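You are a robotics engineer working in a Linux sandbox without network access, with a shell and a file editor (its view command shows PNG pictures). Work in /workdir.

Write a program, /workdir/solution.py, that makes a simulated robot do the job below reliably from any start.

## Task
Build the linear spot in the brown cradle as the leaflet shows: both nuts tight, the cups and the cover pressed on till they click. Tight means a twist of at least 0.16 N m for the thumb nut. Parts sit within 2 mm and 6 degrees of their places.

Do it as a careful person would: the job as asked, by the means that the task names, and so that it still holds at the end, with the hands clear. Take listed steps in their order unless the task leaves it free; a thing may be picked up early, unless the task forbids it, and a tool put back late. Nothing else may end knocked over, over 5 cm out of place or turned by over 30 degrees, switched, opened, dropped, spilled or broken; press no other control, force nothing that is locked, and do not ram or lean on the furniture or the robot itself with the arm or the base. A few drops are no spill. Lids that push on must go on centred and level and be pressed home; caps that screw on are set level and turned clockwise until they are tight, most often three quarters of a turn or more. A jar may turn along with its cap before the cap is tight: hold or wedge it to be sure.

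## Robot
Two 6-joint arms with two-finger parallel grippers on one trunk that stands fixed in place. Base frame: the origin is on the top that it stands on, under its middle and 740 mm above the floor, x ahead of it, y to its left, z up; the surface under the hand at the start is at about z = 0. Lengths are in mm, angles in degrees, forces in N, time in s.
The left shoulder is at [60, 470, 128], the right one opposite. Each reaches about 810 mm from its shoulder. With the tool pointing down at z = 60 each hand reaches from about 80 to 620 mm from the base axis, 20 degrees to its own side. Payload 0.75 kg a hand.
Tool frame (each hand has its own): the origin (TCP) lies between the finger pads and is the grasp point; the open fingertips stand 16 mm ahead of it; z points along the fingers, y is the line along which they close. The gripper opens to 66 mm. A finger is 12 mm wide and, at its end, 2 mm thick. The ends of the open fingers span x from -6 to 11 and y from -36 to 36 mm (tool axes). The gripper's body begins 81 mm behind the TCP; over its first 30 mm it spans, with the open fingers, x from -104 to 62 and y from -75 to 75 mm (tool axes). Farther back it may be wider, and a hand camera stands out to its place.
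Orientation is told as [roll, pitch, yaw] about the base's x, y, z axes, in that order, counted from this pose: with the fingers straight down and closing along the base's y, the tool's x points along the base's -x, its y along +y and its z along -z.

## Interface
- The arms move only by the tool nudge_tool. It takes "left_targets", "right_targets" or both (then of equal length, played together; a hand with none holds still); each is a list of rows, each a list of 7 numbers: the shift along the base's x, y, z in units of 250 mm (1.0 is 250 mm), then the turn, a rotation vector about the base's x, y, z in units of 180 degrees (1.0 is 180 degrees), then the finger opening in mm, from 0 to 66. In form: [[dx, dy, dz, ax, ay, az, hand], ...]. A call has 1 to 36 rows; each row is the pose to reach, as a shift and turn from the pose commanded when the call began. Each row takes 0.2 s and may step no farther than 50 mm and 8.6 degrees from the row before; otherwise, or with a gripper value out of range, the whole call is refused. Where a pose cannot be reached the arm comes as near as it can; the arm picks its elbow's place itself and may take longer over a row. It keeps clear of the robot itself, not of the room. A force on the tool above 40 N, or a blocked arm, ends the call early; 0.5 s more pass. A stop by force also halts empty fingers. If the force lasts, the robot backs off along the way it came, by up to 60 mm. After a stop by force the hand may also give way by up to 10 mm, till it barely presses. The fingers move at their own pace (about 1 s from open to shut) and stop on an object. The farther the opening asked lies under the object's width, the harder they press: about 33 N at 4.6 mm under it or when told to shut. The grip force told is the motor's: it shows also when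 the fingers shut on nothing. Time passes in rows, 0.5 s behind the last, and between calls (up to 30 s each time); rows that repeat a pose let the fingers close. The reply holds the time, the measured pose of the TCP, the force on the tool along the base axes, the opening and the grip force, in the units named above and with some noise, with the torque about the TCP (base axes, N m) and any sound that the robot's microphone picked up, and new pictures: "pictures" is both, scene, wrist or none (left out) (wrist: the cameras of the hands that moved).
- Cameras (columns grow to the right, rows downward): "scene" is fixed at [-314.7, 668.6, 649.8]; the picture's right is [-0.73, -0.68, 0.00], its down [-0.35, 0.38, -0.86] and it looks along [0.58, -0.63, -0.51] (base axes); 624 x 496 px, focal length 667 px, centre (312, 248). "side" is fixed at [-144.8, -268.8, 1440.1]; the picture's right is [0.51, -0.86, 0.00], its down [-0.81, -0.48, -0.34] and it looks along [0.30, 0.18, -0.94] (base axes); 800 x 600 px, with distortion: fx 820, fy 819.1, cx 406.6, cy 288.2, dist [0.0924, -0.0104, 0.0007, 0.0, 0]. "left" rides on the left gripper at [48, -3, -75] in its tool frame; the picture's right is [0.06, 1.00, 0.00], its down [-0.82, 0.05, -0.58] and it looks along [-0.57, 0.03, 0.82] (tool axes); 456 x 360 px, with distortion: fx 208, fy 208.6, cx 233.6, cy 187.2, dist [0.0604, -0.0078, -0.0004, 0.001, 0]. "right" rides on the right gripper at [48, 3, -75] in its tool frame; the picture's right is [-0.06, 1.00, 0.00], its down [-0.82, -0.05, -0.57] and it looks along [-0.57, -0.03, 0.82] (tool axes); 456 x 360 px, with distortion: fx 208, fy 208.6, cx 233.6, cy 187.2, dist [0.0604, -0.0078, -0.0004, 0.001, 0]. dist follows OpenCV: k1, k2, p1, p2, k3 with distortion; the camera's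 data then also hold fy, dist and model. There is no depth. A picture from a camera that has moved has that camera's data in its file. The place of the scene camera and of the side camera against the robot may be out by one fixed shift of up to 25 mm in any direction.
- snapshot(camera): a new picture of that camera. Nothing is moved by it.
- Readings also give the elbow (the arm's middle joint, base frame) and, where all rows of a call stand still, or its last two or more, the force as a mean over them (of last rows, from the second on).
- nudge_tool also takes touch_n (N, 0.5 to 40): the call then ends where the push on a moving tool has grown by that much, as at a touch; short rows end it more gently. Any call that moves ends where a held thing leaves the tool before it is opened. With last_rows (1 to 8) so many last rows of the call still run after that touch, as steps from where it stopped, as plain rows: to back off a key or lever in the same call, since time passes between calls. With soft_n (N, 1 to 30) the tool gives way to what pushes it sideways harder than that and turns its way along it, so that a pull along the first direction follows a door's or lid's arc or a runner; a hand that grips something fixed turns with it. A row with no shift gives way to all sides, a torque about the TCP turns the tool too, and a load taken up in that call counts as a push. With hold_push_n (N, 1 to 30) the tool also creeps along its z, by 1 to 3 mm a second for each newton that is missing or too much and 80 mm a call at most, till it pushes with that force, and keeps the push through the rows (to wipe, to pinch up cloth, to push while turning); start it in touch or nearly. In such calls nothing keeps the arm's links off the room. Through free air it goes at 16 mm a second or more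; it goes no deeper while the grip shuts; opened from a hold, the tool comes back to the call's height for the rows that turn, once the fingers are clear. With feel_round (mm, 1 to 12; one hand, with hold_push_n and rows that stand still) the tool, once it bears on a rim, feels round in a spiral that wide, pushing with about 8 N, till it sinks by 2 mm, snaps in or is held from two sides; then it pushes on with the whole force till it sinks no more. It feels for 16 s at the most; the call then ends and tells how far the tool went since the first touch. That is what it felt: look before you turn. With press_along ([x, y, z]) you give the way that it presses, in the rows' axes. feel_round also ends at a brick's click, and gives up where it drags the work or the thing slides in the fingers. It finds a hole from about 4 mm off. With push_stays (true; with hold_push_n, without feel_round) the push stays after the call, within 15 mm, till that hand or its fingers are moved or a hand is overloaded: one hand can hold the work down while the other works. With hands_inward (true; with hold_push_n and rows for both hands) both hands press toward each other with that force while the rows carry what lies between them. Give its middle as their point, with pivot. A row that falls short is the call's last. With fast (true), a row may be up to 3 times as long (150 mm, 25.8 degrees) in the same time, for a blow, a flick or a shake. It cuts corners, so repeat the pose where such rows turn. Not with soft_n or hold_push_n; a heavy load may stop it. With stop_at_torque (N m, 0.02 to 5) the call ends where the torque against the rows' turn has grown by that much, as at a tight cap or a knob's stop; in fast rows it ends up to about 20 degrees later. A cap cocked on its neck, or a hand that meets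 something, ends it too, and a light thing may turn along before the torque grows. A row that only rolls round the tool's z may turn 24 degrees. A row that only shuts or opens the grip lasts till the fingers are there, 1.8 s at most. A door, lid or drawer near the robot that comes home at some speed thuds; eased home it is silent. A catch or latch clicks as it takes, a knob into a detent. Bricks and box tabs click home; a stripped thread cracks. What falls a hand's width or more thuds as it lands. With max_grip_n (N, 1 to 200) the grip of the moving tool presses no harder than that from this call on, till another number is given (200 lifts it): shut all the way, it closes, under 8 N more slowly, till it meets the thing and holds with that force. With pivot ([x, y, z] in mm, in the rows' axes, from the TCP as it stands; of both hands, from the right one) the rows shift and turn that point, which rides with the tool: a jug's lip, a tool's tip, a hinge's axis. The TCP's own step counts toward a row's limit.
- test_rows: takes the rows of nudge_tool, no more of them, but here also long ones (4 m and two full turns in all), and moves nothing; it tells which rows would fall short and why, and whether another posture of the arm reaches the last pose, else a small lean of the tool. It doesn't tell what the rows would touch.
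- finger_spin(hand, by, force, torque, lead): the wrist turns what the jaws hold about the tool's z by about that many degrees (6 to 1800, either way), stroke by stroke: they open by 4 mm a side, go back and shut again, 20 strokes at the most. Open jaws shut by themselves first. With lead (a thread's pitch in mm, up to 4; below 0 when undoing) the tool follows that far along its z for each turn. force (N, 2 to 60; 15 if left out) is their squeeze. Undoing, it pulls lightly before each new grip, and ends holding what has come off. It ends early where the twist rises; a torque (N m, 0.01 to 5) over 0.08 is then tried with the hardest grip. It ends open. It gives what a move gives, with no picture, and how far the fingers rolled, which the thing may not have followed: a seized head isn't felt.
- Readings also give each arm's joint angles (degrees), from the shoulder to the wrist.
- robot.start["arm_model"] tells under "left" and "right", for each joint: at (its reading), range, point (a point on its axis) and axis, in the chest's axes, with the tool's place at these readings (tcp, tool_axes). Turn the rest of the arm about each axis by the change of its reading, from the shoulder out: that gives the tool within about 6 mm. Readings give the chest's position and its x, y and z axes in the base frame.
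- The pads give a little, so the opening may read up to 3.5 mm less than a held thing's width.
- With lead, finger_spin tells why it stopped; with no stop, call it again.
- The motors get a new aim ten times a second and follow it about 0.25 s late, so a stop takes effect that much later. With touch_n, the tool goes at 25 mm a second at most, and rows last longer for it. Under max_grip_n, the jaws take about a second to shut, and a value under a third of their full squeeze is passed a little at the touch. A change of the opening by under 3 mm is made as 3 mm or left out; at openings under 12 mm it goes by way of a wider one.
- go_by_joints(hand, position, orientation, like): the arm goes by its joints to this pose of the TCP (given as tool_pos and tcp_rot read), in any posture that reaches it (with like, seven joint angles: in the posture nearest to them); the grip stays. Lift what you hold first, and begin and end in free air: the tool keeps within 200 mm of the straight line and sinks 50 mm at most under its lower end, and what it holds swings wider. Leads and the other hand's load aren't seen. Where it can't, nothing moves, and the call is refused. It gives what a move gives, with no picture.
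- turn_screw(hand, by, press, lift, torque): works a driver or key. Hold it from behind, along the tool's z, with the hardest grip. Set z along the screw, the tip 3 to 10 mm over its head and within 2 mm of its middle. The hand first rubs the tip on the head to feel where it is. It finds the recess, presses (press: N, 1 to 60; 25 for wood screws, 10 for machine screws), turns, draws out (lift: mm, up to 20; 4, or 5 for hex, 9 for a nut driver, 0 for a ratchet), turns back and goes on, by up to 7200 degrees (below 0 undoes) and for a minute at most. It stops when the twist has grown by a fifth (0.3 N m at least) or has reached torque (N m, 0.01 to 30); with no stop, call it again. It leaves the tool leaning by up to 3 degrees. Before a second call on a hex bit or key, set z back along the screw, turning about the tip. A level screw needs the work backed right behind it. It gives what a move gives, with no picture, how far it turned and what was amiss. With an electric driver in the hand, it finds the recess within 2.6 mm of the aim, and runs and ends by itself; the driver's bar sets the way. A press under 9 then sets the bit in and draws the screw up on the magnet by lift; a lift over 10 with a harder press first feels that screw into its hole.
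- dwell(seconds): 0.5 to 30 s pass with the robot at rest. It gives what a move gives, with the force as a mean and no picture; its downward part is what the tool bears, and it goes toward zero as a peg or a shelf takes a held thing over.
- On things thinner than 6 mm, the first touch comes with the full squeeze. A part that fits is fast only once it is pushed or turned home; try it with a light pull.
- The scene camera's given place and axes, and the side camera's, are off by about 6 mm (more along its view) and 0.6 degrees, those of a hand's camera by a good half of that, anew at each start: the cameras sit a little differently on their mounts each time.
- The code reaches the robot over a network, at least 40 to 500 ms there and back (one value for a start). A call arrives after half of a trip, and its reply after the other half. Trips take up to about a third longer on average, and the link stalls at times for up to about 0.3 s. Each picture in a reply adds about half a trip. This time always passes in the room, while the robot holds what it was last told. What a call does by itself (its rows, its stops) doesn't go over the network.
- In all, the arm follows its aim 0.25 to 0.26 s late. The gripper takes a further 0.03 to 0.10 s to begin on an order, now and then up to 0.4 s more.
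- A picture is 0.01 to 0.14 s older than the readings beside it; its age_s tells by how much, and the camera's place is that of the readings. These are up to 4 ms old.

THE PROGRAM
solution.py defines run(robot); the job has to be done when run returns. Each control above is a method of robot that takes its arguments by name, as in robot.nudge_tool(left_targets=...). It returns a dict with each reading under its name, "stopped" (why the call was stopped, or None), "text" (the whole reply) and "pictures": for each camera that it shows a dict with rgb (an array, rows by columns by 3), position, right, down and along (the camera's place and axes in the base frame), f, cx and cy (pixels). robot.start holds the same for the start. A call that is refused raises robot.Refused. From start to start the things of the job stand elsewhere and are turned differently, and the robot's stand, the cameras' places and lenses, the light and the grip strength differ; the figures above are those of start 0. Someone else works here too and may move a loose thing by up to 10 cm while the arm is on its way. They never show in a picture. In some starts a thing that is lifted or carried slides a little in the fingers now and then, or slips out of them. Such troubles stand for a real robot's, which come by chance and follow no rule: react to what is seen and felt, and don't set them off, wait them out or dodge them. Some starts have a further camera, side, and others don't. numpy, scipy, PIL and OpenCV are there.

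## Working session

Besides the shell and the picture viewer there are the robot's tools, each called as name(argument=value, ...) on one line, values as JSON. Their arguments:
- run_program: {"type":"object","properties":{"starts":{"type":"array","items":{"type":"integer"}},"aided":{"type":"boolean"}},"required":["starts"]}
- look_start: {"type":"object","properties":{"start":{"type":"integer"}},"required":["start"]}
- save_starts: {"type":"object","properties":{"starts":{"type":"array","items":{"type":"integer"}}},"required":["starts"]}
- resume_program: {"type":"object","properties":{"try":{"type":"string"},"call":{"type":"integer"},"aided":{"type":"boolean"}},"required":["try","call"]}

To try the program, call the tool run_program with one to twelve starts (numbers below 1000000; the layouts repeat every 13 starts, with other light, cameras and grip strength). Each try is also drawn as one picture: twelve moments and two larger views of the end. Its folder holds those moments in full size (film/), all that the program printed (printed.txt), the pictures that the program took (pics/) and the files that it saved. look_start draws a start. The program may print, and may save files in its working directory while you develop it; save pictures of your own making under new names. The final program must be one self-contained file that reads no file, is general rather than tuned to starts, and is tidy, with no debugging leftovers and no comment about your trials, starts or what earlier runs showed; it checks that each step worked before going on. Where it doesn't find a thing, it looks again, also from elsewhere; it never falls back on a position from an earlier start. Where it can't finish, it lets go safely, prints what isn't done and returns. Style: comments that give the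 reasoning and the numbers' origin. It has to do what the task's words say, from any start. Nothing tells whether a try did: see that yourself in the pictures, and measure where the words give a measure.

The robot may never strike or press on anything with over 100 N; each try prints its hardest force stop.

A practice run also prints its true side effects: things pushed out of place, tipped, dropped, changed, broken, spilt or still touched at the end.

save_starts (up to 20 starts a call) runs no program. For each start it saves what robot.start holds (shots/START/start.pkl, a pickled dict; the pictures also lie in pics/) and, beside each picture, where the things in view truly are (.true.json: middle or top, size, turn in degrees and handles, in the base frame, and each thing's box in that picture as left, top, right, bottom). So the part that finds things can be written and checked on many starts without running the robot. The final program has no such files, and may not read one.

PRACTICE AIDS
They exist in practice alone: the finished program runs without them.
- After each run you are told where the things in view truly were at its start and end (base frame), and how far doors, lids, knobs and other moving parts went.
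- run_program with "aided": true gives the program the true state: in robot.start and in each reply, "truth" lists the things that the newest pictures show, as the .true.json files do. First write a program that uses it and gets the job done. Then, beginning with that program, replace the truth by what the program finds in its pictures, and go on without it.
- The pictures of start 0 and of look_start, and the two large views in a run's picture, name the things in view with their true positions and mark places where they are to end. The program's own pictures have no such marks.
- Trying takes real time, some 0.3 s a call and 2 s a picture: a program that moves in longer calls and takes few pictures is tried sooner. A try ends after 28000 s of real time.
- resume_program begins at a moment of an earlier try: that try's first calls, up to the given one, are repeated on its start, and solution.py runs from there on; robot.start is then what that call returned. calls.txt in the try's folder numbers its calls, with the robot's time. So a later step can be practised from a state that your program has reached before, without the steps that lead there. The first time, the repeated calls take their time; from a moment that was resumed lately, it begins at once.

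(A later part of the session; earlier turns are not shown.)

```bash
cd /workdir/dev; cat h0.py; echo ------; cat y1.py; echo ------; cat y2.py; echo -----; cat mk.sh; echo ----; cat build.py; echo ----; cat head.txt
```

```text
import sys; sys.path.insert(0,'/workdir/dev')
import importlib, shutil, os, time
shutil.copy('/workdir/dev/sol.py','sol.py');sys.path.insert(0,os.getcwd())
from sol import *
from rec import *
real=sys.stdout;sys.stdout = open('out.txt', 'w', buffering=1)
def drive(R,job,fresh,last='cover',limit=3):
  advance=Job.advance;t0=time.time();fails={}
  class Enough(Exception):pass
  def adv(self,kind):
    R.tag=kind;R.keep(str(R.n),job)
    try:advance(self,kind)
    except Trouble:
      fails[kind]=fails.get(kind,0)+1
      if fails[kind]>limit:print(traceback.format_exc());raise Enough()
      raise
    finally:print('   real',round(time.time()-t0),'cpu',round(time.process_time()))
  Job.advance=adv
  try:
    if fresh:job.survey()
    for kind in STEPS:
      if not job.is_done(kind):job.finish(kind)
      if kind==last:break
    R.keep('end',job)
    for arm in job.arms:job.park(arm)
  except Exception: print(traceback.format_exc())
  finally:
    R.save();print('built',len(job.room.built),'troubles',fails,'t',round(job.link.reply['t']),'real',round(time.time()-t0),file=real)
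------
def run(robot):
  R=Rec(robot);job=Job(R);drive(R,job,True)
------
def run(robot):
  R,job=restore(robot,'046_start60','789');R.base=830
  for t in job.room.things():t.shape=SHAPES[t.kind]
  job.link.reply=robot.start
  last=[None];call=Link.call;verbose=[False]
  def monitored(self,name,**kw):
    r=call(self,name,**kw)
    s=[(t['name'][-4:],*map(int,t['centre']),int(t['yaw'])) for t in r.get('truth',[]) if t['centre'][2]>30 or 'lens' in t['name']]
    if verbose[0]:
      print('      T',R.n,r.get('heard') or '',[a for a in s if last[0] is None or a not in last[0]])
    last[0]=s
    return r
  Link.call=monitored
  try:
    job.link.call('nudge_tool',right_targets=[[0,0,k*.04,0,0,0,11] for k in range(1,6)],pictures='none')
    for arm in job.arms:arm.opening=66;arm.reset(arm.tool)
    cup=min((t for t in job.room.loose if t.kind=='cup'),key=lambda t:math.dist(t.pose[:2,3],(122,-291)))
    cup.pose=min(job.goals('cup'),key=lambda g:g[1,3]);job.room.loose.remove(cup);job.room.built.append(cup)
    Job.press=lambda self,thing,goal:self.pending[2]
    R.keep('a',job)
    job.advance('cup')
    R.keep('b',job)
    thing,tr,direct=job.choose('cup');arm=tr.arm;print('next',tr.goal[:3,3],arm.side,direct)
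    job.take(thing,tr);job.insert(arm,tr.goal)
    R.keep('c',job)
    R.snapshot(camera='scene');verbose[0]=True;last[0]=None
    rng=np.random.default_rng(1)
    for k in range(8):
      off=rng.normal(0,.8,2)*(k>0);goal=shift(*off,0)@tr.goal;print('ROUND',k,off)
      job.lower_part(arm,goal,52.6,4.0)
      arm.go(shift(0,0,7)@tr.goal@inverse(arm.hold),step=4)
      if any(a[0]=='lens' and abs(a[3]-55)>2 for a in last[0]):break
    R.snapshot(camera='scene')
  except Exception: print(traceback.format_exc())
  finally:R.save()
-----
#!/bin/bash
cd /workdir/dev; cat src/[a-z]_*.py > sol.py; [ -n "$1" ] && cat h0.py $1 > ../solution.py; python -m pyflakes sol.py 2>/dev/null; true
----
import glob,re,subprocess,sys
s=open('/workdir/dev/head.txt').read()+''.join(open(f).read() for f in sorted(glob.glob('/workdir/dev/src/[a-z]_*.py')))
s=s.replace('def note(*words):\n    print(*words)\n\n\n','')
s=re.sub(r'def gap_of\(a, b\):\n(    .*\n)+\n\n','',s)
s=re.sub(r'^ *note\(.*\n','',s,flags=re.M)
assert 'note(' not in s and 'gap_of' not in s
out=sys.argv[1] if len(sys.argv)>1 else '/workdir/solution.py'
open(out,'w').write(s);compile(s,out,'exec')
print(len(s.splitlines()),'lines; longest',max(map(len,s.splitlines())));subprocess.run(['python','-m','pyflakes',out])
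----
"""Builds the linear spot in the cradle, in the leaflet's order: heat sink, copper bar, LED strip,
lens carrier, two thumb nuts, five lenses, five cups, two clips, cover.

The parts fit within about a millimetre, while the arms are read several millimetres off and rest
some more off their commands. So the program
  1. surveys the table with the hands' cameras and calibrates both arms on the cradle,
  2. finds every part by fitting a model of its edges, anew before the grasp and in the fingers,
  3. commands the joints with their sag and friction allowed for, and lines each part up against
     the assembly as the cameras show both, and
  4. checks each step by sight, by the nut's torque or by the click, and else tries it again.

Lengths are in mm, forces in N, and angles in radians unless they are multiplied by DEG.
"""
```

```bash
cd /workdir/dev; cat src/a_geom.py src/b_vision.py src/c_arm.py
```

```text
import collections
import contextlib
import copy
import itertools
import math

import cv2
import numpy as np
from scipy.optimize import linear_sum_assignment
from scipy.spatial.transform import Rotation

# --------------------------------------------------------------------------------------
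# Rigid poses: 4 x 4 matrices in mm. A twist is (shift in mm, rotation vector in radians).
# --------------------------------------------------------------------------------------
DEG = math.pi / 180
UP = np.array([0.0, 0.0, 1.0])


def unit(v):
    v = np.asarray(v, float)
    return v / np.maximum(np.linalg.norm(v, axis=-1, keepdims=True), 1e-12)


def wrap(angle, period=2 * math.pi):
    return (angle + period / 2) % period - period / 2


def shift(x, y=0.0, z=0.0):
    pose = np.eye(4)
    pose[:3, 3] = x if np.ndim(x) else (x, y, z)
    return pose


def turn(axis, angle):
    i, j = {'x': (1, 2), 'y': (2, 0), 'z': (0, 1)}[axis]
    pose = np.eye(4)
    pose[i, i] = pose[j, j] = math.cos(angle)
    pose[j, i] = math.sin(angle)
    pose[i, j] = -pose[j, i]
    return pose


def lying(x, y, yaw, z=0.0):
    return shift(x, y, z) @ turn('z', yaw)


def yaw_of(pose):
    return math.atan2(pose[1, 0], pose[0, 0])


def inverse(pose):
    out = np.eye(4)
    out[:3, :3] = pose[:3, :3].T
    out[:3, 3] = -out[:3, :3] @ pose[:3, 3]
    return out


def carry(pose, points):
    return np.asarray(points, float) @ pose[:3, :3].T + pose[:3, 3]


def from_twist(twist):
    pose = shift(twist[:3])
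    pose[:3, :3] = cv2.Rodrigues(np.array(twist[3:], float))[0]
    return pose


def to_twist(pose):
    return np.r_[pose[:3, 3], Rotation.from_matrix(pose[:3, :3]).as_rotvec()]


def difference(a, b):
    """The shift of the origin and the turn, in the outer axes, that take pose b to pose a."""
    return np.r_[a[:3, 3] - b[:3, 3], to_twist(a @ inverse(b))[3:]]


def adjoint(pose):
    """Turns a twist in the pose's own axes into the same motion in the outer axes."""
    rot = pose[:3, :3]
    out = np.kron(np.eye(2), rot)
    out[:3, 3:] = np.cross(pose[:3, 3], rot.T).T
    return out


def spread(mm, degrees):
    """Covariance of a pose from its standard errors, one for all axes or one for each."""
    return np.diag(np.r_[np.broadcast_to(mm, 3), np.broadcast_to(degrees, 3) * DEG] ** 2)


def within(pose, doubt):
    """A covariance that is given in a pose's outer axes, in its own."""
    rot = np.kron(np.eye(2), pose[:3, :3])
    return rot.T @ doubt @ rot


# --------------------------------------------------------------------------------------
# Shapes: the edges that a part shows and the solids with which it hides others.
# --------------------------------------------------------------------------------------
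class Shape:
    """Each edge sample holds its point, its tangent, the two faces that meet there (as vectors
    across them), the radius by which the edge is rounded, and a weight."""
    is_clear = False                        # does it show by its tint only?

    def __init__(self):
        self.edges = np.zeros((0, 14))
        self.walls = []                     # upright cylinders: x, y, z0, z1, radius, weight
        self.solids = []                    # pose, half sizes, is it round

    def _add(self, points, tangents, face_a, face_b, radius, weight):
        ones = np.ones((len(points), 1))
        rows = np.hstack([points, ones * tangents, ones * face_a, ones * face_b,
                          ones * radius, ones * weight])
        self.edges = np.vstack([self.edges, rows])
        return self

    def line(self, a, b, face_a, face_b, radius=0.0, weight=1.0):
        a, b = np.array(a, float), np.array(b, float)
        length = np.linalg.norm(b - a)
        # Corners blur, so the samples keep off them; long edges need fewer per mm.
        count = max(1, int(1.9 * length ** 0.62 - 1.3))
        margin = min(0.35, 1.3 / length)
        at = margin + (1 - 2 * margin) * (np.arange(count)[:, None] + 0.5) / count
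        return self._add(a + at * (b - a), (b - a) / length, face_a, face_b, radius, weight)

    def ring(self, centre, radius, flat, wall, rounded=0.0, weight=1.0):
        """A level circle. Its flat face runs `flat` mm outward, its wall `wall` mm upward."""
        count = int(10.3 + 2.1 * radius)
        angle = (np.arange(count) + 0.5) * 2 * math.pi / count
        out = np.c_[np.cos(angle), np.sin(angle), np.zeros(count)]
        points = centre + out * (radius + np.sign(flat) * rounded) + UP * np.sign(wall) * rounded
        return self._add(points, np.cross(UP, out), out * flat, UP * wall, rounded, weight)

    def outline_of(self, x0, x1, y0, y1, z, flat, wall, rounded=0.0, weight=1.0):
        """A level rectangle, with faces as for a ring."""
        grow = np.sign(flat) * rounded
        z = z + np.sign(wall) * rounded
        corners = np.array([[x0 - grow, y0 - grow, z], [x1 + grow, y0 - grow, z],
                            [x1 + grow, y1 + grow, z], [x0 - grow, y1 + grow, z]])
        for a, b in zip(corners, np.roll(corners, -1, 0)):
            self.line(a, b, np.cross(unit(b - a), UP) * flat, UP * wall, rounded, weight)
        return self

    def solid(self, x0, x1, y0, y1, z0, z1, is_round=False):
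        low, high = np.array([x0, y0, z0], float), np.array([x1, y1, z1], float)
        self.solids.append((shift((low + high) / 2), (high - low) / 2, is_round))
        return self

    def box(self, x0, x1, y0, y1, z0, z1, rounded=0.0, top=1.0, foot=0.5, upright=0.5):
        width, height = min(x1 - x0, y1 - y0), z1 - z0
        self.outline_of(x0, x1, y0, y1, z1, -width, -height, rounded, top)
        if foot:
            self.outline_of(x0, x1, y0, y1, z0, -width, height, rounded, foot)
        if upright and height > 5:
            for x, dx in ((x0 + rounded, x1 - x0), (x1 - rounded, x0 - x1)):
                for y, dy in ((y0 + rounded, y1 - y0), (y1 - rounded, y0 - y1)):
                    self.line((x, y, z0), (x, y, z1), (dx, 0, 0), (0, dy, 0), rounded, upright)
        r = rounded
        return self.solid(x0 + r, x1 - r, y0 + r, y1 - r, z0 + r, z1 - r)

    def post(self, x, y, radius, z0, z1, rounded=0.0, top=1.0, foot=0.5, wall=1.0):
        if top:
            self.ring((x, y, z1), radius, -radius, z0 - z1, rounded, top)
        if foot:
            self.ring((x, y, z0), radius, -radius, z1 - z0, rounded, foot)
        if wall:
            self.walls.append((x, y, z0, z1, radius, wall))
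        r = radius - rounded
        return self.solid(x - r, x + r, y - r, y + r, z0 + rounded, z1 - rounded, True)

    def join(self, other, pose=np.eye(4), weight=1.0):
        """Adds another upright shape; with no weight it only hides things."""
        if weight:
            rows = other.edges.copy()
            rows[:, :12] = (rows[:, :12].reshape(-1, 3) @ pose[:3, :3].T).reshape(-1, 12)
            rows[:, :3] += pose[:3, 3]
            rows[:, 13] *= weight
            self.edges = np.vstack([self.edges, rows])
            for x, y, z0, z1, radius, wall in other.walls:
                x, y, z = carry(pose, (x, y, z0))
                self.walls.append((x, y, z, z + z1 - z0, radius, wall * weight))
        self.solids += [(pose @ at, half, is_round) for at, half, is_round in other.solids]
        return self

    def distance(self, points):
        """From each point to the nearest solid; below zero inside one."""
        nearest = np.full(points.shape[:-1], np.inf)
        for pose, half, is_round in self.solids:
            out = np.abs((points - pose[:3, 3]) @ pose[:3, :3])
            if is_round:
                out[..., 0] = np.hypot(out[..., 0], out[..., 1])
                out[..., 1] = -np.inf
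            out -= half
            gap = np.sqrt((np.maximum(out, 0) ** 2).sum(-1)) + np.minimum(out.max(-1), 0)
            nearest = np.minimum(nearest, gap)
        return nearest

    def hides(self, points, eye, grow=-0.15):
        """Which points lie behind a solid, with the solids grown by so many mm."""
        hidden = np.zeros(len(points), bool)
        for pose, half, is_round in self.solids:
            start = (points - pose[:3, 3]) @ pose[:3, :3]
            way = (eye - points) @ pose[:3, :3] + 1e-9
            half = np.maximum(half + grow, 0.01)
            near, far = (-half - start) / way, (half - start) / way
            enter, leave = np.minimum(near, far).max(1), np.maximum(near, far).min(1)
            if is_round:
                a = (way[:, :2] ** 2).sum(1)
                b = (way[:, :2] * start[:, :2]).sum(1)
                root = b * b - a * ((start[:, :2] ** 2).sum(1) - half[0] ** 2)
                root = np.sqrt(np.maximum(root, 0))
                enter, leave = np.maximum(enter, (-b - root) / a), np.minimum(leave, (root - b) / a)
            hidden |= np.maximum(enter, 0) < np.minimum(leave, 1)
        return hidden

    def facing(self, eye):
        """The edge samples for one eye: points, tangents, the way across them, how far the two
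        faces run that way, and weights. Rounded edges show only where they are the outline."""
        rows = [self.edges]
        for x, y, z0, z1, radius, weight in self.walls:
            toward = math.atan2(eye[1] - y, eye[0] - x)
            graze = math.acos(min(1.0, radius / max(math.hypot(eye[0] - x, eye[1] - y), 1e-6)))
            count = max(1, int((z1 - z0) / 2.3))
            for angle in (toward + graze, toward - graze):
                out = np.array([math.cos(angle), math.sin(angle), 0.0]) * radius
                wall = np.tile(np.r_[out + (x, y, 0), UP, -out, -out, 0.0, weight], (count, 1))
                wall[:, 2] = z0 + (z1 - z0) * (np.arange(count) + 0.5) / count
                rows.append(wall)
        rows = np.vstack(rows)
        points, tangents, radius = rows[:, :3], rows[:, 3:6], rows[:, 12]
        across = np.cross(tangents, unit(eye - points))
        weights = rows[:, 13] * (np.linalg.norm(across, axis=1) > 0.25)
        across = unit(across)
        across *= np.where((across * rows[:, 6:9]).sum(1) < 0, -1.0, 1.0)[:, None]
        runs = np.c_[(across * rows[:, 6:9]).sum(1), (across * rows[:, 9:12]).sum(1)]
        crease = runs[:, 1] < 0
        points = points - across * (radius * ~crease)[:, None]
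        return points, tangents, across, runs, weights * ~(crease & (radius > 0))


# --------------------------------------------------------------------------------------
# Pictures and the fitting of shapes to them.
# --------------------------------------------------------------------------------------
def disc(radius):
    return cv2.getStructuringElement(cv2.MORPH_ELLIPSE, (2 * radius + 1,) * 2)


class Picture:
    def __init__(self, data):
        self.rgb = np.asarray(data['rgb'], np.float32)
        self.height, self.width = self.rgb.shape[:2]
        self.focal = np.array([data['f'], data.get('fy', data['f'])], float)
        self.centre = np.array([data['cx'], data['cy']], float) - 0.5       # to array indices
        self.dist = np.array(data.get('dist', np.zeros(5)), float)
        self.told = shift(np.array(data['position'], float))
        axes = np.array([data['right'], data['down'], data['along']], float).T
        self.told[:3, :3] = Rotation.from_matrix(axes).as_matrix()
        self.pose = self.told
        self.clear = np.ones((self.height, self.width), bool)

    def project(self, points):
        """Pixels of points in the camera's axes, by OpenCV's lens model."""
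        flat = points[..., :2] / np.maximum(points[..., 2:], 1e-3)
        x, y = flat[..., 0], flat[..., 1]
        r2 = np.minimum(x * x + y * y, 3.5)         # the polynomial folds back beyond the corners
        k1, k2, p1, p2, k3 = self.dist
        radial = 1 + r2 * (k1 + r2 * (k2 + r2 * k3))
        bent = np.stack([x * radial + 2 * p1 * x * y + p2 * (r2 + 2 * x * x),
                         y * radial + 2 * p2 * x * y + p1 * (r2 + 2 * y * y)], -1)
        return np.where(points[..., 2:] > 5, np.clip(bent * self.focal + self.centre, -1e4, 1e4), -1e4)

    def shows(self, pixels, border=3):
        x, y = np.round(pixels[..., 0]).astype(int), np.round(pixels[..., 1]).astype(int)
        inside = (x >= border) & (y >= border) & (x < self.width - border) & (y < self.height - border)
        return inside & self.clear[np.where(inside, y, 0), np.where(inside, x, 0)]

    def mask(self, points, margin):
        """Marks the hull of some points (in the camera's axes) as not to be used."""
        pixels = np.round(self.project(points[points[:, 2] > 5.1])).astype(np.int32)
        if len(pixels):
            covered = np.zeros((self.height, self.width), np.uint8)
            cv2.fillConvexPoly(covered, cv2.convexHull(pixels), 1)
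            self.clear &= cv2.dilate(covered, disc(margin)) == 0

    def tinted(self):
        """A clear lens is as bright as the white carrier, but 7 % bluer: that as a fourth colour."""
        return np.dstack([self.rgb, cv2.GaussianBlur(self.rgb @ np.float32((-8, -8, 16)), (0, 0), 1.0)])

    def sample(self, pixels, image=None):
        image = self.rgb if image is None else image
        return cv2.remap(image, pixels.astype(np.float32), None, cv2.INTER_CUBIC,
                         borderMode=cv2.BORDER_REPLICATE)


class Marks:
    """The edge samples of a shape that a picture should show, and the edges found near them."""
    STEP = 0.5
    PIXEL_ERROR = 0.5       # per sample; neighbours err together, so above the bare noise

    def __init__(self, picture, seen, shape, cover=None):
        self.picture, self.image = picture, picture.tinted() if shape.is_clear else picture.rgb
        eye = inverse(seen)[:3, 3]
        points, tangents, across, runs, weights = shape.facing(eye)
        pixels = picture.project(carry(seen, points))
        index = np.nonzero((weights > 0) & picture.shows(pixels))[0]
        hidden = shape.hides(points[index], eye)
        if cover is not None:
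            hidden |= cover.hides(points[index], eye, 1.5)
        index = index[~hidden]
        points, pixels, runs = points[index], pixels[index], runs[index]
        along = unit(picture.project(carry(seen, points + 0.1 * tangents[index])) - pixels)
        normals = np.c_[-along[:, 1], along[:, 0]]
        gain = ((picture.project(carry(seen, points + 0.1 * across[index])) - pixels) * normals).sum(1) / 0.1
        normals *= np.where(gain < 0, -1.0, 1.0)[:, None]
        # A face seen nearly edge-on merges with its neighbour's edge: creases beside it are
        # dropped and outlines count for less.
        narrow = np.abs(runs * gain[:, None]).min(1) < 2.0
        weights = weights[index] * np.where(narrow, 0.4 * (runs[:, 1] >= 0), 1.0)
        keep = weights > 0
        self.index, self.points, self.pixels = index[keep], points[keep], pixels[keep]
        self.normals, self.weights = normals[keep], weights[keep]
        # Blur and bevels make a whole shape look a little larger or smaller, which would else be
        # taken for distance. The swell counts in standard errors: 0.15 pixels and 0.15 mm.
        self.swell, self.swelling = 0.0, (0.15 + 0.15 * np.abs(gain[keep])) * (runs[keep, 1] >= 0)

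    def search(self, reach):
        """Finds the colour steps within so many pixels across each sample."""
        offsets = np.arange(-reach - 1, reach + 1.01, self.STEP)
        along = np.c_[self.normals[:, 1], -self.normals[:, 0]][:, None]
        line = self.pixels[:, None] + offsets[None, :, None] * self.normals[:, None]
        profile = sum(self.picture.sample(line + k * along, self.image) for k in (-0.8, 0, 0.8)) / 3
        # Steps count against the local brightness, so that dark parts weigh like bright ones.
        step = np.linalg.norm(profile[:, 2:] - profile[:, :-2], axis=2)
        strength = step / (profile[:, 1:-1, :3].mean(2) + 40)
        before, here, after = step[:, :-2], step[:, 1:-1], step[:, 2:]
        peak = (here > before) & (here >= after) & self.picture.shows(line[:, 2:-2], 2)
        self.offsets = offsets[2:-2] + self.STEP * 0.5 * (before - after) / np.minimum(before - 2 * here + after, -1e-6)
        strength = strength[:, 1:-1] * peak
        self.strength = strength * (strength > 0.06)

    def match(self, seen, scale):
        """Residuals to the likeliest step of each sample, and how far to trust them."""
        moved = ((self.picture.project(carry(seen, self.points)) - self.pixels) * self.normals).sum(1)
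        gaps = self.offsets - (moved + self.swell * self.swelling)[:, None]
        merit = self.strength / (self.strength + 0.25) * np.exp(-0.5 * (gaps / (1.5 * scale + 0.5)) ** 2)
        rows, best = np.arange(len(gaps)), merit.argmax(1)
        gap, strength = gaps[rows, best], self.strength[rows, best]
        trust = strength ** 2 / (strength ** 2 + 0.15 ** 2) / (1 + (gap / scale) ** 2) ** 2
        return np.where(strength > 0, gap, 0.0), np.where(strength > 0, trust, 0.0)

    def evidence(self, seen, scale):
        """Normal equations for the shape's twist, and the weight of the samples that fit."""
        gap, trust = self.match(seen, scale)
        slopes = np.c_[self.slopes(seen), self.swelling]
        weighted = slopes.T * (trust * self.weights / self.PIXEL_ERROR ** 2)
        info, push = weighted @ slopes, weighted @ gap
        info[6, 6] += 1
        push[6] -= self.swell
        self.swell = np.clip(self.swell + push[6] / info[6, 6], -2.5, 2.5)
        share = info[:6, 6] / info[6, 6]
        return (info[:6, :6] - np.outer(share, info[6, :6]), push[:6] - share * push[6],
                self.weights @ ((np.abs(gap) < 0.9) & (trust > 0.03)))

    def slopes(self, seen):
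        """Pixels across the edge for each unit of the shape's own twist."""
        local = carry(seen, self.points)
        pull = self.normals * self.picture.focal / local[:, 2:]
        pull = np.c_[pull, -(pull * local[:, :2]).sum(1) / local[:, 2]] @ seen[:3, :3]
        return np.c_[pull, np.cross(self.points, pull)]


class Fit:
    """Fits a shape's pose to pictures. `views` are pairs of a picture and its camera's pose in
    the frame of `guess`; `doubt` is the guess's covariance; `cover` (in that frame) hides."""

    def __init__(self, views, shape, guess, doubt, reaches=(5, 2.5, 1.5), cover=None):
        prior = np.linalg.inv(doubt)
        self.pose, self.info = guess, np.zeros((6, 6))
        self.count = self.score = 0.0
        for reach in reaches:
            hide = None if cover is None else Shape().join(cover, inverse(self.pose), 0)
            marks = [(Marks(picture, inverse(camera) @ self.pose, shape, hide), inverse(camera))
                     for picture, camera in views]
            marks = [(mark, eye) for mark, eye in marks if len(mark.points)]
            if not marks:
                break
            for mark, _ in marks:
                mark.search(reach + 1)
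            for scale in np.geomspace(reach * 0.7, max(0.6, reach * 0.3), 5):
                self.info, push, found = map(sum, zip(*(mark.evidence(eye @ self.pose, scale)
                                                        for mark, eye in marks)))
                push -= prior @ to_twist(inverse(guess) @ self.pose)
                self.pose = self.pose @ from_twist(np.linalg.solve(self.info + prior, push))
            self.count = sum(mark.weights.sum() for mark, _ in marks)
            self.score = found / self.count
        self.doubt = np.linalg.inv(self.info + prior)


def best_fit(views, shape, guesses, doubt, cover=None, good=0.85, lead=0.04):
    """Fits from one guess after another till the score is good. A later one has to lead to win."""
    best = None
    for guess in guesses:
        fit = Fit(views, shape, guess, doubt, (5, 2.5, 1.5), cover)
        fit.score *= min(1.0, fit.count / 15)
        if best is None or fit.score > best.score + lead:
            best = fit
        if best.score > good:
            break
    return best


# --------------------------------------------------------------------------------------
# The arm's geometry. Link lengths are those that reproduce the pose readings from the joint
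# readings. The true arm differs from the read one by 18 constant errors, fitted anew in each run.
# --------------------------------------------------------------------------------------
UPPER_ARM, FOREARM, HAND = np.array([59.55, 0.0, 300.0]), 300.0, 199.75
LINKS = (('z', shift(0)), ('y', shift(0)), ('y', shift(UPPER_ARM)),
         ('z', shift(0)), ('y', shift(0, 0, FOREARM)), ('z', shift(0, 0, HAND)))
FINGERS_DOWN = np.diag([-1.0, 1.0, -1.0, 1.0])
# Standard errors before any picture: shoulder pose, joint zeros, camera mount (task's figures).
ARM_DOUBT = np.r_[2, 2, 3, np.array([0.4, 0.4, 0.2, 1, 1, 1, 3, 3, 3]) * DEG, 4, 4, 4, [0.3 * DEG] * 3]

# A finger's outline, triangulated from the hand's camera (tool axes; y from the pad outward).
BLADE = np.array([(7.3, 2.2, 17.3), (7.3, 0.2, 17.3), (-2.3, 0.2, 16.5), (-20, 4.7, -40),
                  (-26, 6.3, -60), (25, 8, -50), (21, 21, -40)])
KNUCKLE = np.array([(20.5, 12, -36), (20.5, 45, -36), (25, 8, -50), (-26, 6.3, -60), (-26, 90, -60)])
# Balls (x, y, z, radius) that fill the gripper's body as the task gives it: rail, camera, housing, wrist.
BODY = np.array([(0, -52, -98, 27), (0, 0, -100, 36), (0, 52, -98, 27), (44, 0, -92, 20), (-45, 0, -108, 30),
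                 (-78, 0, -108, 31), (-70, 0, -138, 33), (0, 0, -145, 45), (0, 0, -190, 45)], float)
GLOBE = unit([(x, y, z) for x in range(-2, 3) for y in range(-2, 3) for z in range(-2, 3) if x or y or z])


def moved(pose, balls):
    return np.c_[carry(pose, balls[:, :3]), balls[:, 3]]


def finger_hulls(opening):
    """Blade and knuckle of each finger, with points along the edges since the lens bends them."""
    part = np.linspace(0, 1, 8)[:, None, None, None]
    hulls = [(corners + (0, opening / 2, 0)) * (1, sign, 1) for sign in (1, -1) for corners in (BLADE, KNUCKLE)]
    return [(hull[:, None] * part + hull[None] * (1 - part)).reshape(-1, 3) for hull in hulls]


def hand_balls(opening):
    """The blades' three long edges as points, the knuckles and the body as balls."""
    part = np.array([0, 0.1, 0.2, 0.35, 0.5, 0.7, 1])[:, None]
    finger = np.vstack([BLADE[a] + part * (BLADE[b] - BLADE[a]) for a, b in ((0, 6), (1, 5), (2, 3))])
    finger = np.vstack([np.c_[finger, np.zeros(len(finger))], (0, 22, -58, 24)]) + (0, opening / 2, 0, 0)
    return np.vstack([finger, finger * (1, -1, 1, 1), BODY])


def arm_balls(frames):
    """Base column, upper arm and forearm."""
    shoulder, elbow, wrist = (frames[joint][:3, 3] for joint in (1, 2, 4))
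    links = ((shoulder * (1, 1, 0), shoulder, 80, 3), (shoulder, elbow, 62, 6), (elbow, wrist, 45, 7))
    return np.vstack([np.c_[np.linspace(a, b, count), np.full(count, radius)] for a, b, radius, count in links])


class Kinematics:
    def __init__(self, side, start):
        self.side = side
        self.sign = 1 if side == 'left' else -1
        self.shoulder = np.array([60.0, 470.0 * self.sign, 128.0])
        self.errors = np.zeros(18)
        self.other = self.table_colour = None
        self.mount = inverse(self.read_pose(start)) @ Picture(start['pictures'][side]).told

    def read_pose(self, reply):
        pose = shift(np.array(reply[self.side + '_tool_pos'], float))
        pose[:3, :3] = Rotation.from_euler('xyz', reply[self.side + '_tcp_rot'], degrees=True).as_matrix()
        return pose @ FINGERS_DOWN

    def read_angles(self, reply, pose=None):
        """The joint readings are rounded to 0.1 degree, so the finer pose reading sharpens them.
        The third reading is a dummy joint; the left arm counts its upright axes backward."""
        angles = np.array(reply[self.side + '_joint angles'], float)[[0, 1, 3, 4, 5, 6]] * DEG
        angles = angles * [-self.sign, 1, 1, -self.sign, 1, -self.sign]
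        frames = self.chain(angles, False)
        gap = difference(self.read_pose(reply) if pose is None else pose, frames[-1])
        slopes = self.motions(frames, frames[-1][:3, 3])
        weighted = slopes.T @ np.linalg.inv(spread(0.1, 0.05))
        return angles + np.linalg.solve(weighted @ slopes + np.eye(6) / (0.05 * DEG) ** 2, weighted @ gap)

    def chain(self, angles, true=True):
        """The frames of the six joints; the last is the tool's."""
        pose, frames = shift(self.shoulder), []
        if true:
            pose, angles = pose @ from_twist(self.errors[:6]), angles + self.errors[6:12]
        for (axis, link), angle in zip(LINKS, angles):
            pose = pose @ link @ turn(axis, angle)
            frames.append(pose)
        return frames

    def angles_for(self, tool, true=True):
        """Joint readings at which the tool has that pose, elbow up."""
        base = shift(self.shoulder) @ from_twist(self.errors[:6] * true)
        tool = inverse(base) @ tool
        wrist = carry(tool, (0, 0, -HAND))
        upper, crook = np.linalg.norm(UPPER_ARM), math.atan2(UPPER_ARM[0], UPPER_ARM[2])
        bend = math.acos(np.clip((wrist @ wrist - upper ** 2 - FOREARM ** 2) / (2 * upper * FOREARM), -1, 1))
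        waist = math.atan2(wrist[1], wrist[0])
        lean = (math.atan2(math.hypot(*wrist[:2]), wrist[2]) - crook
                - math.atan2(FOREARM * math.sin(bend), upper + FOREARM * math.cos(bend)))
        rest = inverse(turn('z', waist) @ turn('y', lean + bend + crook)) @ tool
        angles = np.array([waist, lean, bend + crook, math.atan2(rest[1, 2], rest[0, 2]),
                           math.acos(np.clip(rest[2, 2], -1, 1)), math.atan2(rest[2, 1], -rest[2, 0])])
        return wrap(angles - self.errors[6:12] * true)

    @staticmethod
    def motions(frames, point):
        """For a unit of each joint (columns): the shift of a point on the hand, and the turn."""
        axes = np.array([frame[:3, 2 if axis == 'z' else 1] for frame, (axis, _) in zip(frames, LINKS)])
        return np.c_[np.cross(axes, point - np.array(frames)[:, :3, 3]), axes].T

    def camera_on_tool(self):
        return self.mount @ from_twist(self.errors[12:])

    def camera_motions(self, angles):
        """The twist of the hand's camera (base axes) for a unit of each of the 18 errors."""
        frames = self.chain(angles)
        return np.c_[adjoint(shift(self.shoulder)), self.motions(frames, np.zeros(3)),
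                     adjoint(frames[-1] @ self.camera_on_tool())]


class HandPicture(Picture):
    """A picture by a hand's camera. It keeps the readings, so that its pose follows the calibration."""

    def __init__(self, arm, reply):
        super().__init__(reply['pictures'][arm.side])
        read = arm.read_pose(reply)
        read[:3, :3] = (self.told @ inverse(arm.mount))[:3, :3]             # told with more digits
        self.arm, self.angles = arm, arm.read_angles(reply, read)
        self.readings = {name: value for name, value in reply.items() if name != 'pictures'}
        self.place()
        self.mask_robot()

    def place(self):
        self.tool = self.arm.chain(self.angles)[-1]
        self.pose = self.tool @ self.arm.camera_on_tool()

    def mask_robot(self):
        """Hides the own fingers and the other arm. An uncalibrated mount is up to 14 pixels off."""
        margin = 2 if self.arm.errors.any() else 14
        self.clear[:] = True
        for hull in finger_hulls(self.readings[self.arm.side + '_grip_width']):
            self.mask(carry(inverse(self.arm.camera_on_tool()), hull), margin)
        other = self.arm.other
        frames = other.chain(other.read_angles(self.readings))
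        for hull in finger_hulls(self.readings[other.side + '_grip_width'])[::2]:
            self.mask(carry(inverse(self.pose) @ frames[-1], hull), margin)
        for *centre, radius in np.vstack([arm_balls(frames), moved(frames[-1], BODY)]):
            self.mask(carry(inverse(self.pose), centre) + radius * GLOBE, 0)

    def likeness(self, kind):
        """0 to 1 for each pixel: how much its colour, set against the table's, is that of a kind.
        A channel that is burnt out may be as bright as the kind needs."""
        smooth, (mean, width) = cv2.GaussianBlur(self.rgb, (0, 0), 0.7), TINTS[kind]
        colour = np.log((smooth + 5) / (self.arm.table_colour + 5))
        colour = np.where(smooth > 245, np.maximum(colour, mean[0] + np.array([mean[1], 0, -mean[2]])), colour)
        red, green, blue = cv2.split(colour.astype(np.float32))
        square = sum(((value - m) / w) ** 2 for value, m, w in zip((green, red - green, green - blue), mean, width))
        return 1 / (1 + square ** 2)
```

```bash
cd /workdir/dev; cat src/d_parts.py src/e_calib.py src/g_find.py
```

```text
# --------------------------------------------------------------------------------------
# The parts. Sizes were measured in close pictures. Each frame has its origin at the middle of
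# the underside and its x along the part.
# --------------------------------------------------------------------------------------
PLATE_TOP = 10.0


def plate_shape(top, foot):
    return Shape().box(-145, 145, -40, 50, 0, PLATE_TOP, 2.0, top=top, foot=foot, upright=0)


def with_stops(shape):
    def stop(half, inner, outer):
        block = Shape().line((-half, outer, 18), (half, outer, 18), (0, -6, 0), (0, 0, -8))
        for x in (-half, half):
            block.line((x, inner, 18), (x, outer, 18), (-x, 0, 0), (0, 0, -8))
        return block.solid(-half, half, inner, outer, PLATE_TOP, 18)

    for angle in (0, math.pi):
        shape.join(stop(14, 115.5, 121.5), turn('z', angle + math.pi / 2))
        for x in (-85, 85):
            shape.join(stop(12, 20.5, 26.5), turn('z', angle) @ shift(x))
    return shape


def with_letters(shape):
    """The straight strokes of the print on the plate."""
    for x in (69.02, 61.19, 57.78, 51.86, 48.40, 30.49, 9.18, -11.64, -48.02, -56.53, -64.35):
        for side in (-0.92, 0.92):
            shape.line((x + side, 37, PLATE_TOP), (x + side, 45.8, PLATE_TOP),
                       (-2 * side, 0, 0), (4 * side, 0, 0), weight=0.5)
    bars = {45.8: ((64, 70), (42.5, 49), (-54.3, -47.5), (-62.3, -56), (-70.2, -64)),
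            37.0: ((42.7, 49), (-15.5, -8), (-54, -47.5), (3.5, 9.5), (25, 31), (-32.5, -27))}
    for y, spans in bars.items():
        inward = 1.5 * np.sign(41.4 - y)
        for x0, x1 in spans:
            shape.line((x0, y, PLATE_TOP), (x1, y, PLATE_TOP), (0, inward, 0), (0, -3 * inward, 0))
    return shape


STUDS, CELLS, TABS = (-98, 98), (-64, -32, 0, 32, 64), (-127.2, 127.2)


def sink_shape():
    """The fins hide the foot's edge. The studs' tapered tips, the ledges and the tabs have little contrast."""
    shape = Shape().box(-113.3, 113.3, -17.55, 17.55, 0, 29.6, foot=0, upright=0.3)
    for stud, angle in zip(STUDS, (0, math.pi)):
        shape.post(stud, 0, 2.6, 30, 52.5, top=0, foot=0.2)
        end = Shape().box(110, 135.2, -11, 11, 11.5, 14.9, top=0.3, foot=0, upright=0)
        shape.join(end.box(126, 128.5, -5.8, 5.8, 14.9, 28.5, top=0.5, foot=0, upright=0.5), turn('z', angle))
    return shape


def drilled(shape, places, radius, height, weight=1.0):
    """The lower rim shows through a hole, which the solid would hide: only the upper one counts."""
    for x in places:
        shape.ring((x, 0, height), radius, 5, -height, 0, weight)
    return shape


def strip_shape():
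    shape = drilled(Shape().box(-110, 110, -15, 15, 0, 1.6, foot=0), STUDS, 3.75, 1.6)
    for x in CELLS:
        shape.outline_of(x - 4, x + 4, -4, 4, 2.4, -2, -0.8, 0, 0.3)
    return shape


def lens_shape():
    """A short cylinder on a tapered foot."""
    shape = Shape().post(0, 0, 10.3, 6, 15, 0.3, foot=0).ring((0, 0, 6), 10.4, -10.4, 9, 0.3, 0.5)
    shape.post(0, 0, 6.7, 0, 6, 0.3, top=0, foot=1, wall=0)
    shape.is_clear = True
    return shape


def cup_shape():
    """A tube whose wall is rounded off toward a thin rim."""
    shape = Shape().post(0, 0, 13.85, 0, 17.8, top=0).ring((0, 0, 20.4), 13.85, -1.8, -20, 2.6)
    return shape.post(0, 0, 12.1, 0, 20.4, top=0, foot=0, wall=0).ring((0, 0, 20.4), 12.1, 1.8, -20, 0, 0.5)


def clip_shape():
    """The frame is that of the orange body; the wire loop points along +x."""
    shape = Shape().box(-6.4, 6.4, -11, 11, 0, 16, 0.4)
    return shape.outline_of(-2.1, 2.1, -6.6, 6.6, 16, 4, -16).solid(6.4, 33, -7.5, 7.5, 1, 3)


SHAPES = {
    'cradle': with_letters(with_stops(plate_shape(0.15, 0))),      # the bevel blurs the outline
    'rails': Shape().box(229, 241, -62, 62, 0, 14).box(369, 381, -62, 62, 0, 14),    # in the cradle's frame
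    'leaflet': Shape().box(0, 2, -211, 211, 0, 298, top=0.5, foot=1.0, upright=1.0),
    'sink': sink_shape(),
    'bar': drilled(Shape().box(-110, 110, -15, 15, 0, 4), STUDS, 3.7, 4),
    'strip': strip_shape(),
    'carrier': drilled(drilled(Shape().box(-110, 110, -16, 16, 0, 8), STUDS, 3.5, 8), CELLS, 8.34, 8),
    'nut': drilled(Shape().post(0, 0, 11.0, 2.5, 14, top=0).ring((0, 0, 14), 10.5, -7, -2), [0], 3.25, 14),
    'lens': lens_shape(),
    'cup': cup_shape(),
    'clip': clip_shape(),
    'cover': drilled(Shape().box(-116.5, 116.5, -21.5, 21.5, 0, 38, 0.5), CELLS, 14.7, 38),
}
# A part that has fallen over also shows its underside.
FALLEN = {
    'sink': sink_shape().outline_of(-113.3, 113.3, -17.55, 17.55, 0, -35, 30),
    'nut': Shape().join(SHAPES['nut']).post(0, 0, 7.5, 0, 2.5, top=0, foot=1).ring((0, 0, 0), 3.25, 4, 14),
    'cup': cup_shape().ring((0, 0, 0), 12.1, 1.8, 20),
}
# The leaflet is an A3 board; its frame lies in its lower edge, with z up its face and x behind it.
LEAFLET_LEAN, LEAFLET_FOOT = 30.3 * DEG, 4.4
SIZES = {'sink': (226, 36, 30), 'bar': (220, 30, 4), 'strip': (220, 30, 1.6), 'carrier': (220, 32, 8),
         'nut': (22, 22, 14), 'lens': (20.6, 20.6, 15), 'cup': (27.6, 27.6, 20), 'clip': (12.8, 22, 16),
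         'cover': (233, 43, 38), 'cradle': (290, 90, PLATE_TOP)}
COIL = 6.5              # by which a clip's spring stands out from its body, low down on the loop's side
ROUND, FLAT = ('nut', 'lens', 'cup'), ('bar', 'strip', 'carrier')
# Colour against the table's, in logarithms (brightness, red over green, green over blue): the
# mean and the spread. Metal and gloss vary much in brightness.
TINTS = {'cradle': ((-0.35, 0.40, 0.24), (0.35, 0.13, 0.13)), 'sink': ((0.0, 0.11, -0.09), (0.8, 0.11, 0.075)),
         'bar': ((0.05, 0.50, 0.44), (0.7, 0.2, 0.16)), 'strip': ((0.07, -0.50, 0.32), (0.5, 0.28, 0.2)),
         'carrier': ((0.65, 0.09, 0.02), (0.3, 0.12, 0.1)), 'nut': ((0.15, 0.30, 0.95), (0.8, 0.22, 0.4)),
         'lens': ((0.47, 0.06, -0.05), (0.25, 0.1, 0.08)), 'cup': ((-1.8, 0.04, 0.0), (1.2, 0.3, 0.3)),
         'clip': ((-0.05, 0.66, 0.38), (0.6, 0.25, 0.3)), 'cover': ((0.62, 0.08, -0.02), (0.35, 0.12, 0.1))}


def is_long(kind):
    return SIZES[kind][0] > 100


def rolled(kind, degrees):
    """A part's pose when it is turned about its length and touches the table, its middle over the origin."""
    _, width, height = SIZES[kind]
    angle = degrees * DEG
    middle = (width * abs(math.sin(angle)) + height * abs(math.cos(angle))) / 2
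    return shift(0, 0, middle) @ turn('x', angle) @ shift(0, 0, -height / 2)


def lies_of(kind):
    """How a part can come to rest after a fall: upright, on its side or, if round, upside down."""
    if kind in ROUND:
        return [np.eye(4), rolled(kind, 180)] + [turn('z', yaw * DEG) @ rolled(kind, 90) for yaw in range(0, 360, 30)]
    return [np.eye(4)] + [turn('z', yaw) @ rolled(kind, 90) for yaw in (0, math.pi) if kind in ('sink', 'cover')]


class Thing:
    def __init__(self, kind, pose, score=1.0):
        self.kind, self.pose, self.score = kind, pose, score

    @property
    def has_fallen(self):
        return self.pose[2, 2] < 0.6

    @property
    def shape(self):
        return FALLEN[self.kind] if self.has_fallen and self.kind in FALLEN else SHAPES[self.kind]


def gather(things, weight=0.0):
    """Some things as one shape. The lenses' edges are too faint to count among the others."""
    shape = Shape()
    for thing in things:
        shape.join(thing.shape, thing.pose, weight * (not thing.shape.is_clear))
    return shape


# --------------------------------------------------------------------------------------
# Calibration: the cradle and the parts lie level on the table, so pictures of them from many
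# postures give both their places and each arm's errors.
# --------------------------------------------------------------------------------------
def plate_only(picture, cradle):
    """The picture reduced to the wooden patches on the plate's expected place, without stops,
    letters and thin rails."""
    patch = (cv2.GaussianBlur(picture.likeness('cradle'), (0, 0), 1.0) > 0.3).astype(np.uint8)
    outlines = cv2.findContours(cv2.morphologyEx(patch, cv2.MORPH_CLOSE, disc(4)),
                                cv2.RETR_EXTERNAL, cv2.CHAIN_APPROX_SIMPLE)[0]
    cv2.drawContours(patch, outlines, -1, 1, -1)
    labels = cv2.connectedComponents(cv2.morphologyEx(patch, cv2.MORPH_OPEN, disc(8)))[1]
    plate = [(x, y, PLATE_TOP) for x in range(-120, 121, 10) for y in (-20, 5, 30)]
    pixels = picture.project(carry(inverse(picture.pose) @ cradle.pose, plate))
    column, row = np.round(pixels[picture.shows(pixels)]).astype(int).T
    votes = np.bincount(labels[row, column], minlength=2)[1:]
    patch = np.isin(labels, 1 + np.nonzero(votes > 2)[0]).astype(np.float32)
    plain = copy.copy(picture)
    plain.rgb = np.dstack([cv2.GaussianBlur(patch, (0, 0), 1.0) * 200] * 3)
    return plain


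def calibrate(arms, pictures, cradle):
    """Uncalibrated, the cradle is up to 40 pixels off. Its patch, then its outline and stops, bring
    it within the 3 pixels in which no stroke of the print is mistaken for its neighbour."""
    for reaches in ((50, 30, 20, 10), (15, 8, 5)):
        adjust(arms, [(plate_only(picture, cradle), cradle, plate_shape(1, 1)) for picture in pictures], reaches)
        for picture in pictures:
            picture.place()
            picture.mask_robot()
    adjust(arms, [(picture, cradle, with_stops(plate_shape(1, 0))) for picture in pictures], (9, 6, 4, 2.5))
    return adjust(arms, [(picture, cradle, cradle.shape) for picture in pictures], (2.5, 1.5, 1.5))


def adjust(arms, sightings, reaches):
    """Gauss-Newton on the arms' errors and on each thing's x, y and yaw. A sighting is a picture,
    a thing and the shape to look for. Gives the share of the edges that were found."""
    things = list(dict.fromkeys(thing for _, thing, _ in sightings))
    pictures = dict.fromkeys(picture for picture, _, _ in sightings)
    weak = np.r_[ARM_DOUBT, ARM_DOUBT, [100, 100, 1] * len(things)] ** -2.0
    for reach in reaches:
        marks = [(Marks(picture, inverse(picture.pose) @ thing.pose, shape), thing)
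                 for picture, thing, shape in sightings]
        marks = [(mark, thing) for mark, thing in marks if len(mark.points)]
        for mark, _ in marks:
            mark.search(reach + 1)
        for scale in np.geomspace(reach * 0.7, max(0.6, reach * 0.3), 4):
            normal, found = np.diag(weak), 0.0
            pull = -weak * np.r_[arms[0].errors, arms[1].errors, np.zeros(3 * len(things))]
            for mark, thing in marks:
                picture, to_thing = mark.picture, adjoint(inverse(thing.pose))
                info, push, fitting = mark.evidence(inverse(picture.pose) @ thing.pose, scale)
                # A picture is no better than its pose reading, however many edges it shows.
                at_tool = to_thing @ adjoint(picture.tool)
                soften = np.linalg.inv(np.eye(6) + info @ at_tool @ spread(0.12, 0.03) @ at_tool.T)
                slopes = np.zeros((6, len(weak)))
                first = 18 * arms.index(picture.arm)
                slopes[:, first:first + 18] = -to_thing @ picture.arm.camera_motions(picture.angles)
                slopes[[0, 1, 5], 36 + 3 * things.index(thing) + np.arange(3)] = 1
                normal += slopes.T @ soften @ info @ slopes
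                pull += slopes.T @ soften @ push
                found += fitting
            step = np.linalg.solve(normal, pull)
            arms[0].errors += step[:18]
            arms[1].errors += step[18:36]
            for thing, change in zip(things, step[36:].reshape(-1, 3)):
                thing.pose = thing.pose @ lying(*change)
            for picture in pictures:
                picture.place()
    return found / max(1.0, sum(mark.weights.sum() for mark, _ in marks))


# --------------------------------------------------------------------------------------
# Finding things: colour proposes places in a view from above, the fit of the edges decides.
# --------------------------------------------------------------------------------------
class TopView:
    CELL = 2.0

    def __init__(self, pictures, low=(-80, -660), high=(760, 660)):
        self.pictures = pictures
        self.grid = np.dstack(np.meshgrid(*map(np.arange, low, high, [self.CELL] * 2), indexing='ij'))

    def likeness(self, kind, height):
        """The pictures' mean on a level plane, with near and steep views counting most."""
        points = np.dstack([self.grid, np.full(self.grid.shape[:2], height)])
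        total, weights = np.zeros(points.shape[:2]), np.full(points.shape[:2], 1e-4)
        for picture in self.pictures:
            near = np.linalg.norm(self.grid - picture.pose[:2, 3], axis=2) < 450
            if near.any():
                rows, columns = np.nonzero(near)
                window = np.s_[rows.min():rows.max() + 1, columns.min():columns.max() + 1]
                local = carry(inverse(picture.pose), points[window])
                pixels = picture.project(local)
                weight = picture.shows(pixels) * ((picture.pose[2, 3] - height) * 200 / (local ** 2).sum(2)) ** 2
                total[window] += weight * picture.sample(pixels, picture.likeness(kind))
                weights[window] += weight
        return (total / weights).astype(np.float32)

    def peaks(self, image, length, width, count, is_round=False):
        """The best places for a patch that is filled, and empty for 8 mm around it."""
        half = int((math.hypot(length, width) / 2 + 12) / self.CELL)
        offsets = np.dstack(np.mgrid[-half:half + 1, -half:half + 1]) * self.CELL
        yaws = [0.0] if is_round else np.arange(0, 180, 3 if length > 100 else 15) * DEG
        best, best_yaw = np.full(image.shape, -1.0), np.zeros(image.shape)
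        for yaw in yaws:
            local = np.abs(offsets @ turn('z', yaw)[:2, :2])
            out = np.linalg.norm(local, axis=2) - width / 2 if is_round else (local - (length / 2, width / 2)).max(2)
            inside, around = out < 0, (out > 2) & (out < 10)
            response = cv2.filter2D(image, -1, inside / inside.sum() - 0.8 * around / around.sum())
            best_yaw[response > best] = yaw
            best = np.maximum(best, response)
        found = []
        for _ in range(count):
            at = np.unravel_index(best.argmax(), best.shape)
            if best[at] > 0.08:
                found.append((float(best[at]), lying(*self.grid[at], best_yaw[at])))
            best[np.linalg.norm(self.grid - self.grid[at], axis=2) < max(18, 0.6 * width)] = 0
        return found

    def cradles(self):
        """One or none. The plate's middle is 5 mm off the cradle's origin; its lettered side faces the robot."""
        return [pose @ turn('z', math.pi * (pose[0, 1] > 0)) @ shift(0, -5)
                for _, pose in self.peaks(self.likeness('cradle', PLATE_TOP), *SIZES['cradle'][:2], 1)]

    def leaflet(self):
        """Its lower edge is the only straight one of 420 mm with white behind and table before it."""
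        white = cv2.morphologyEx(self.likeness('cover', LEAFLET_FOOT), cv2.MORPH_CLOSE, disc(4))
        offsets = np.dstack(np.mgrid[-50:51, -115:116]) * self.CELL
        found = []
        for yaw in np.arange(-20, 21, 2) * DEG:
            x, y = np.moveaxis(offsets @ turn('z', yaw)[:2, :2], 2, 0)
            inside = (np.abs(y) < 211) & (x > 0) & (x < 20)
            around = (np.abs(y) < 228) & (x > -16) & (x < 20) & ~inside
            response = cv2.filter2D(white, -1, inside / inside.sum() - around / around.sum())
            at = np.unravel_index(response.argmax(), response.shape)
            found.append((response[at], *self.grid[at], yaw))
        return lying(*max(found)[1:], LEAFLET_FOOT) @ turn('y', LEAFLET_LEAN)

    def parts(self, kind, count, known, dropped=False):
        """Up to so many parts of a kind, outside the known solids. Flat ones may lie on the rails
        or, tilted, half on them. One that was dropped may lie any way up, and on the cradle's plate."""
        length, width, height = SIZES[kind]
        levels = (0.0, 14.0) if kind in FLAT else (0.0, PLATE_TOP) if dropped else (0.0,)
        lies, found = lies_of(kind) if dropped else [np.eye(4)], []
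        for level in levels:
            image = self.likeness(kind, level + height * (0.6 if kind == 'cup' else 1))
            for colour, pose in self.peaks(image, length, width, count + 8, kind in ROUND):
                if known.distance(carry(pose, (0, 0, level + height * 0.6))) > min(width, height) * 0.3:
                    place = shift(0, 0, level) @ pose
                    thing = self.fitted(kind, [place @ lie for lie in lies], known)
                    found.append((thing.score * min(1.0, colour / 0.4) ** 0.5, thing, place))
        things = []
        for merit, thing, place in sorted(found, key=lambda entry: -entry[0]):
            if is_long(kind) and merit > 0.3 and not things:
                # Colour says little about the place along a long part.
                guesses = [thing.pose] + [place @ lie for lie in lies if dropped]
                thing = self.fitted(kind, [guess @ shift(x) for guess in guesses for x in range(-24, 25, 8)], known)
            apart = all(np.linalg.norm(thing.pose[:2, 3] - other.pose[:2, 3]) > 0.8 * width for other in things)
            if apart and len(things) < count and merit > 0.3 and thing.score > 0.62:
                things.append(thing)
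        return things

    def fitted(self, kind, guesses, known):
        doubt = spread((4, 4, 5), (2, 4, 2)) if is_long(kind) else spread((4, 4, 2), (1, 1, 10))
        return likeliest(self.pictures, kind, guesses, doubt, known)


def likeliest(pictures, kind, guesses, doubt, known):
    """The part as it fits best from one of the guesses. `doubt` is along and across it, and upward."""
    things = []
    for guess in guesses:
        views, level = views_of(pictures, guess), turn('z', -yaw_of(guess)) @ guess
        fit = Fit(views, Thing(kind, guess).shape, guess, within(level, doubt), (7, 4, 2.5, 1.5), known)
        pose = loop_outward(views, fit.pose) if kind == 'clip' else fit.pose
        things.append(Thing(kind, pose, fit.score * min(1.0, fit.count / 30)))
    return max(things, key=lambda thing: thing.score)


def views_of(pictures, pose, count=7):
    """The nearest pictures that show a place, each with its camera's pose."""
    shown = [picture for picture in pictures
             if picture.shows(picture.project(carry(inverse(picture.pose) @ pose, [(-10, 0, 5), (10, 0, 5)]))).any()]
    shown.sort(key=lambda picture: np.linalg.norm(picture.pose[:3, 3] - pose[:3, 3]))
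    return [(picture, picture.pose) for picture in shown[:count]]


def loop_outward(views, pose):
    """A clip's body is the same both ways round. The wire shows as a line, dark or bright,
    against the table 2 mm to either side of it."""
    wires = np.array([[[(x, side * y, 2.0) for x in range(14, 31, 2)] for y in np.arange(3.5, 10.6, 0.5)]
                      for side in (1, -1)])

    def contrast(guess):
        lines = [0.0]
        for picture, camera in views:
            for wire in wires:
                pixels = picture.project(carry(inverse(camera) @ guess, wire))
                hidden = SHAPES['clip'].hides(wire[7] + UP * 2, (inverse(guess) @ camera)[:3, 3])
                seen = picture.shows(pixels).all(0) & ~hidden
                if seen.sum() > 3:
                    across = picture.sample(pixels).mean(2)[:, seen].mean(1)
                    one, middle, two = across[:-8], across[4:-4], across[8:]
                    lines.append(np.maximum(np.minimum(one, two) - middle, middle - np.maximum(one, two)).max())
        return np.mean(lines)

    return max(pose, pose @ turn('z', math.pi), key=contrast)
```

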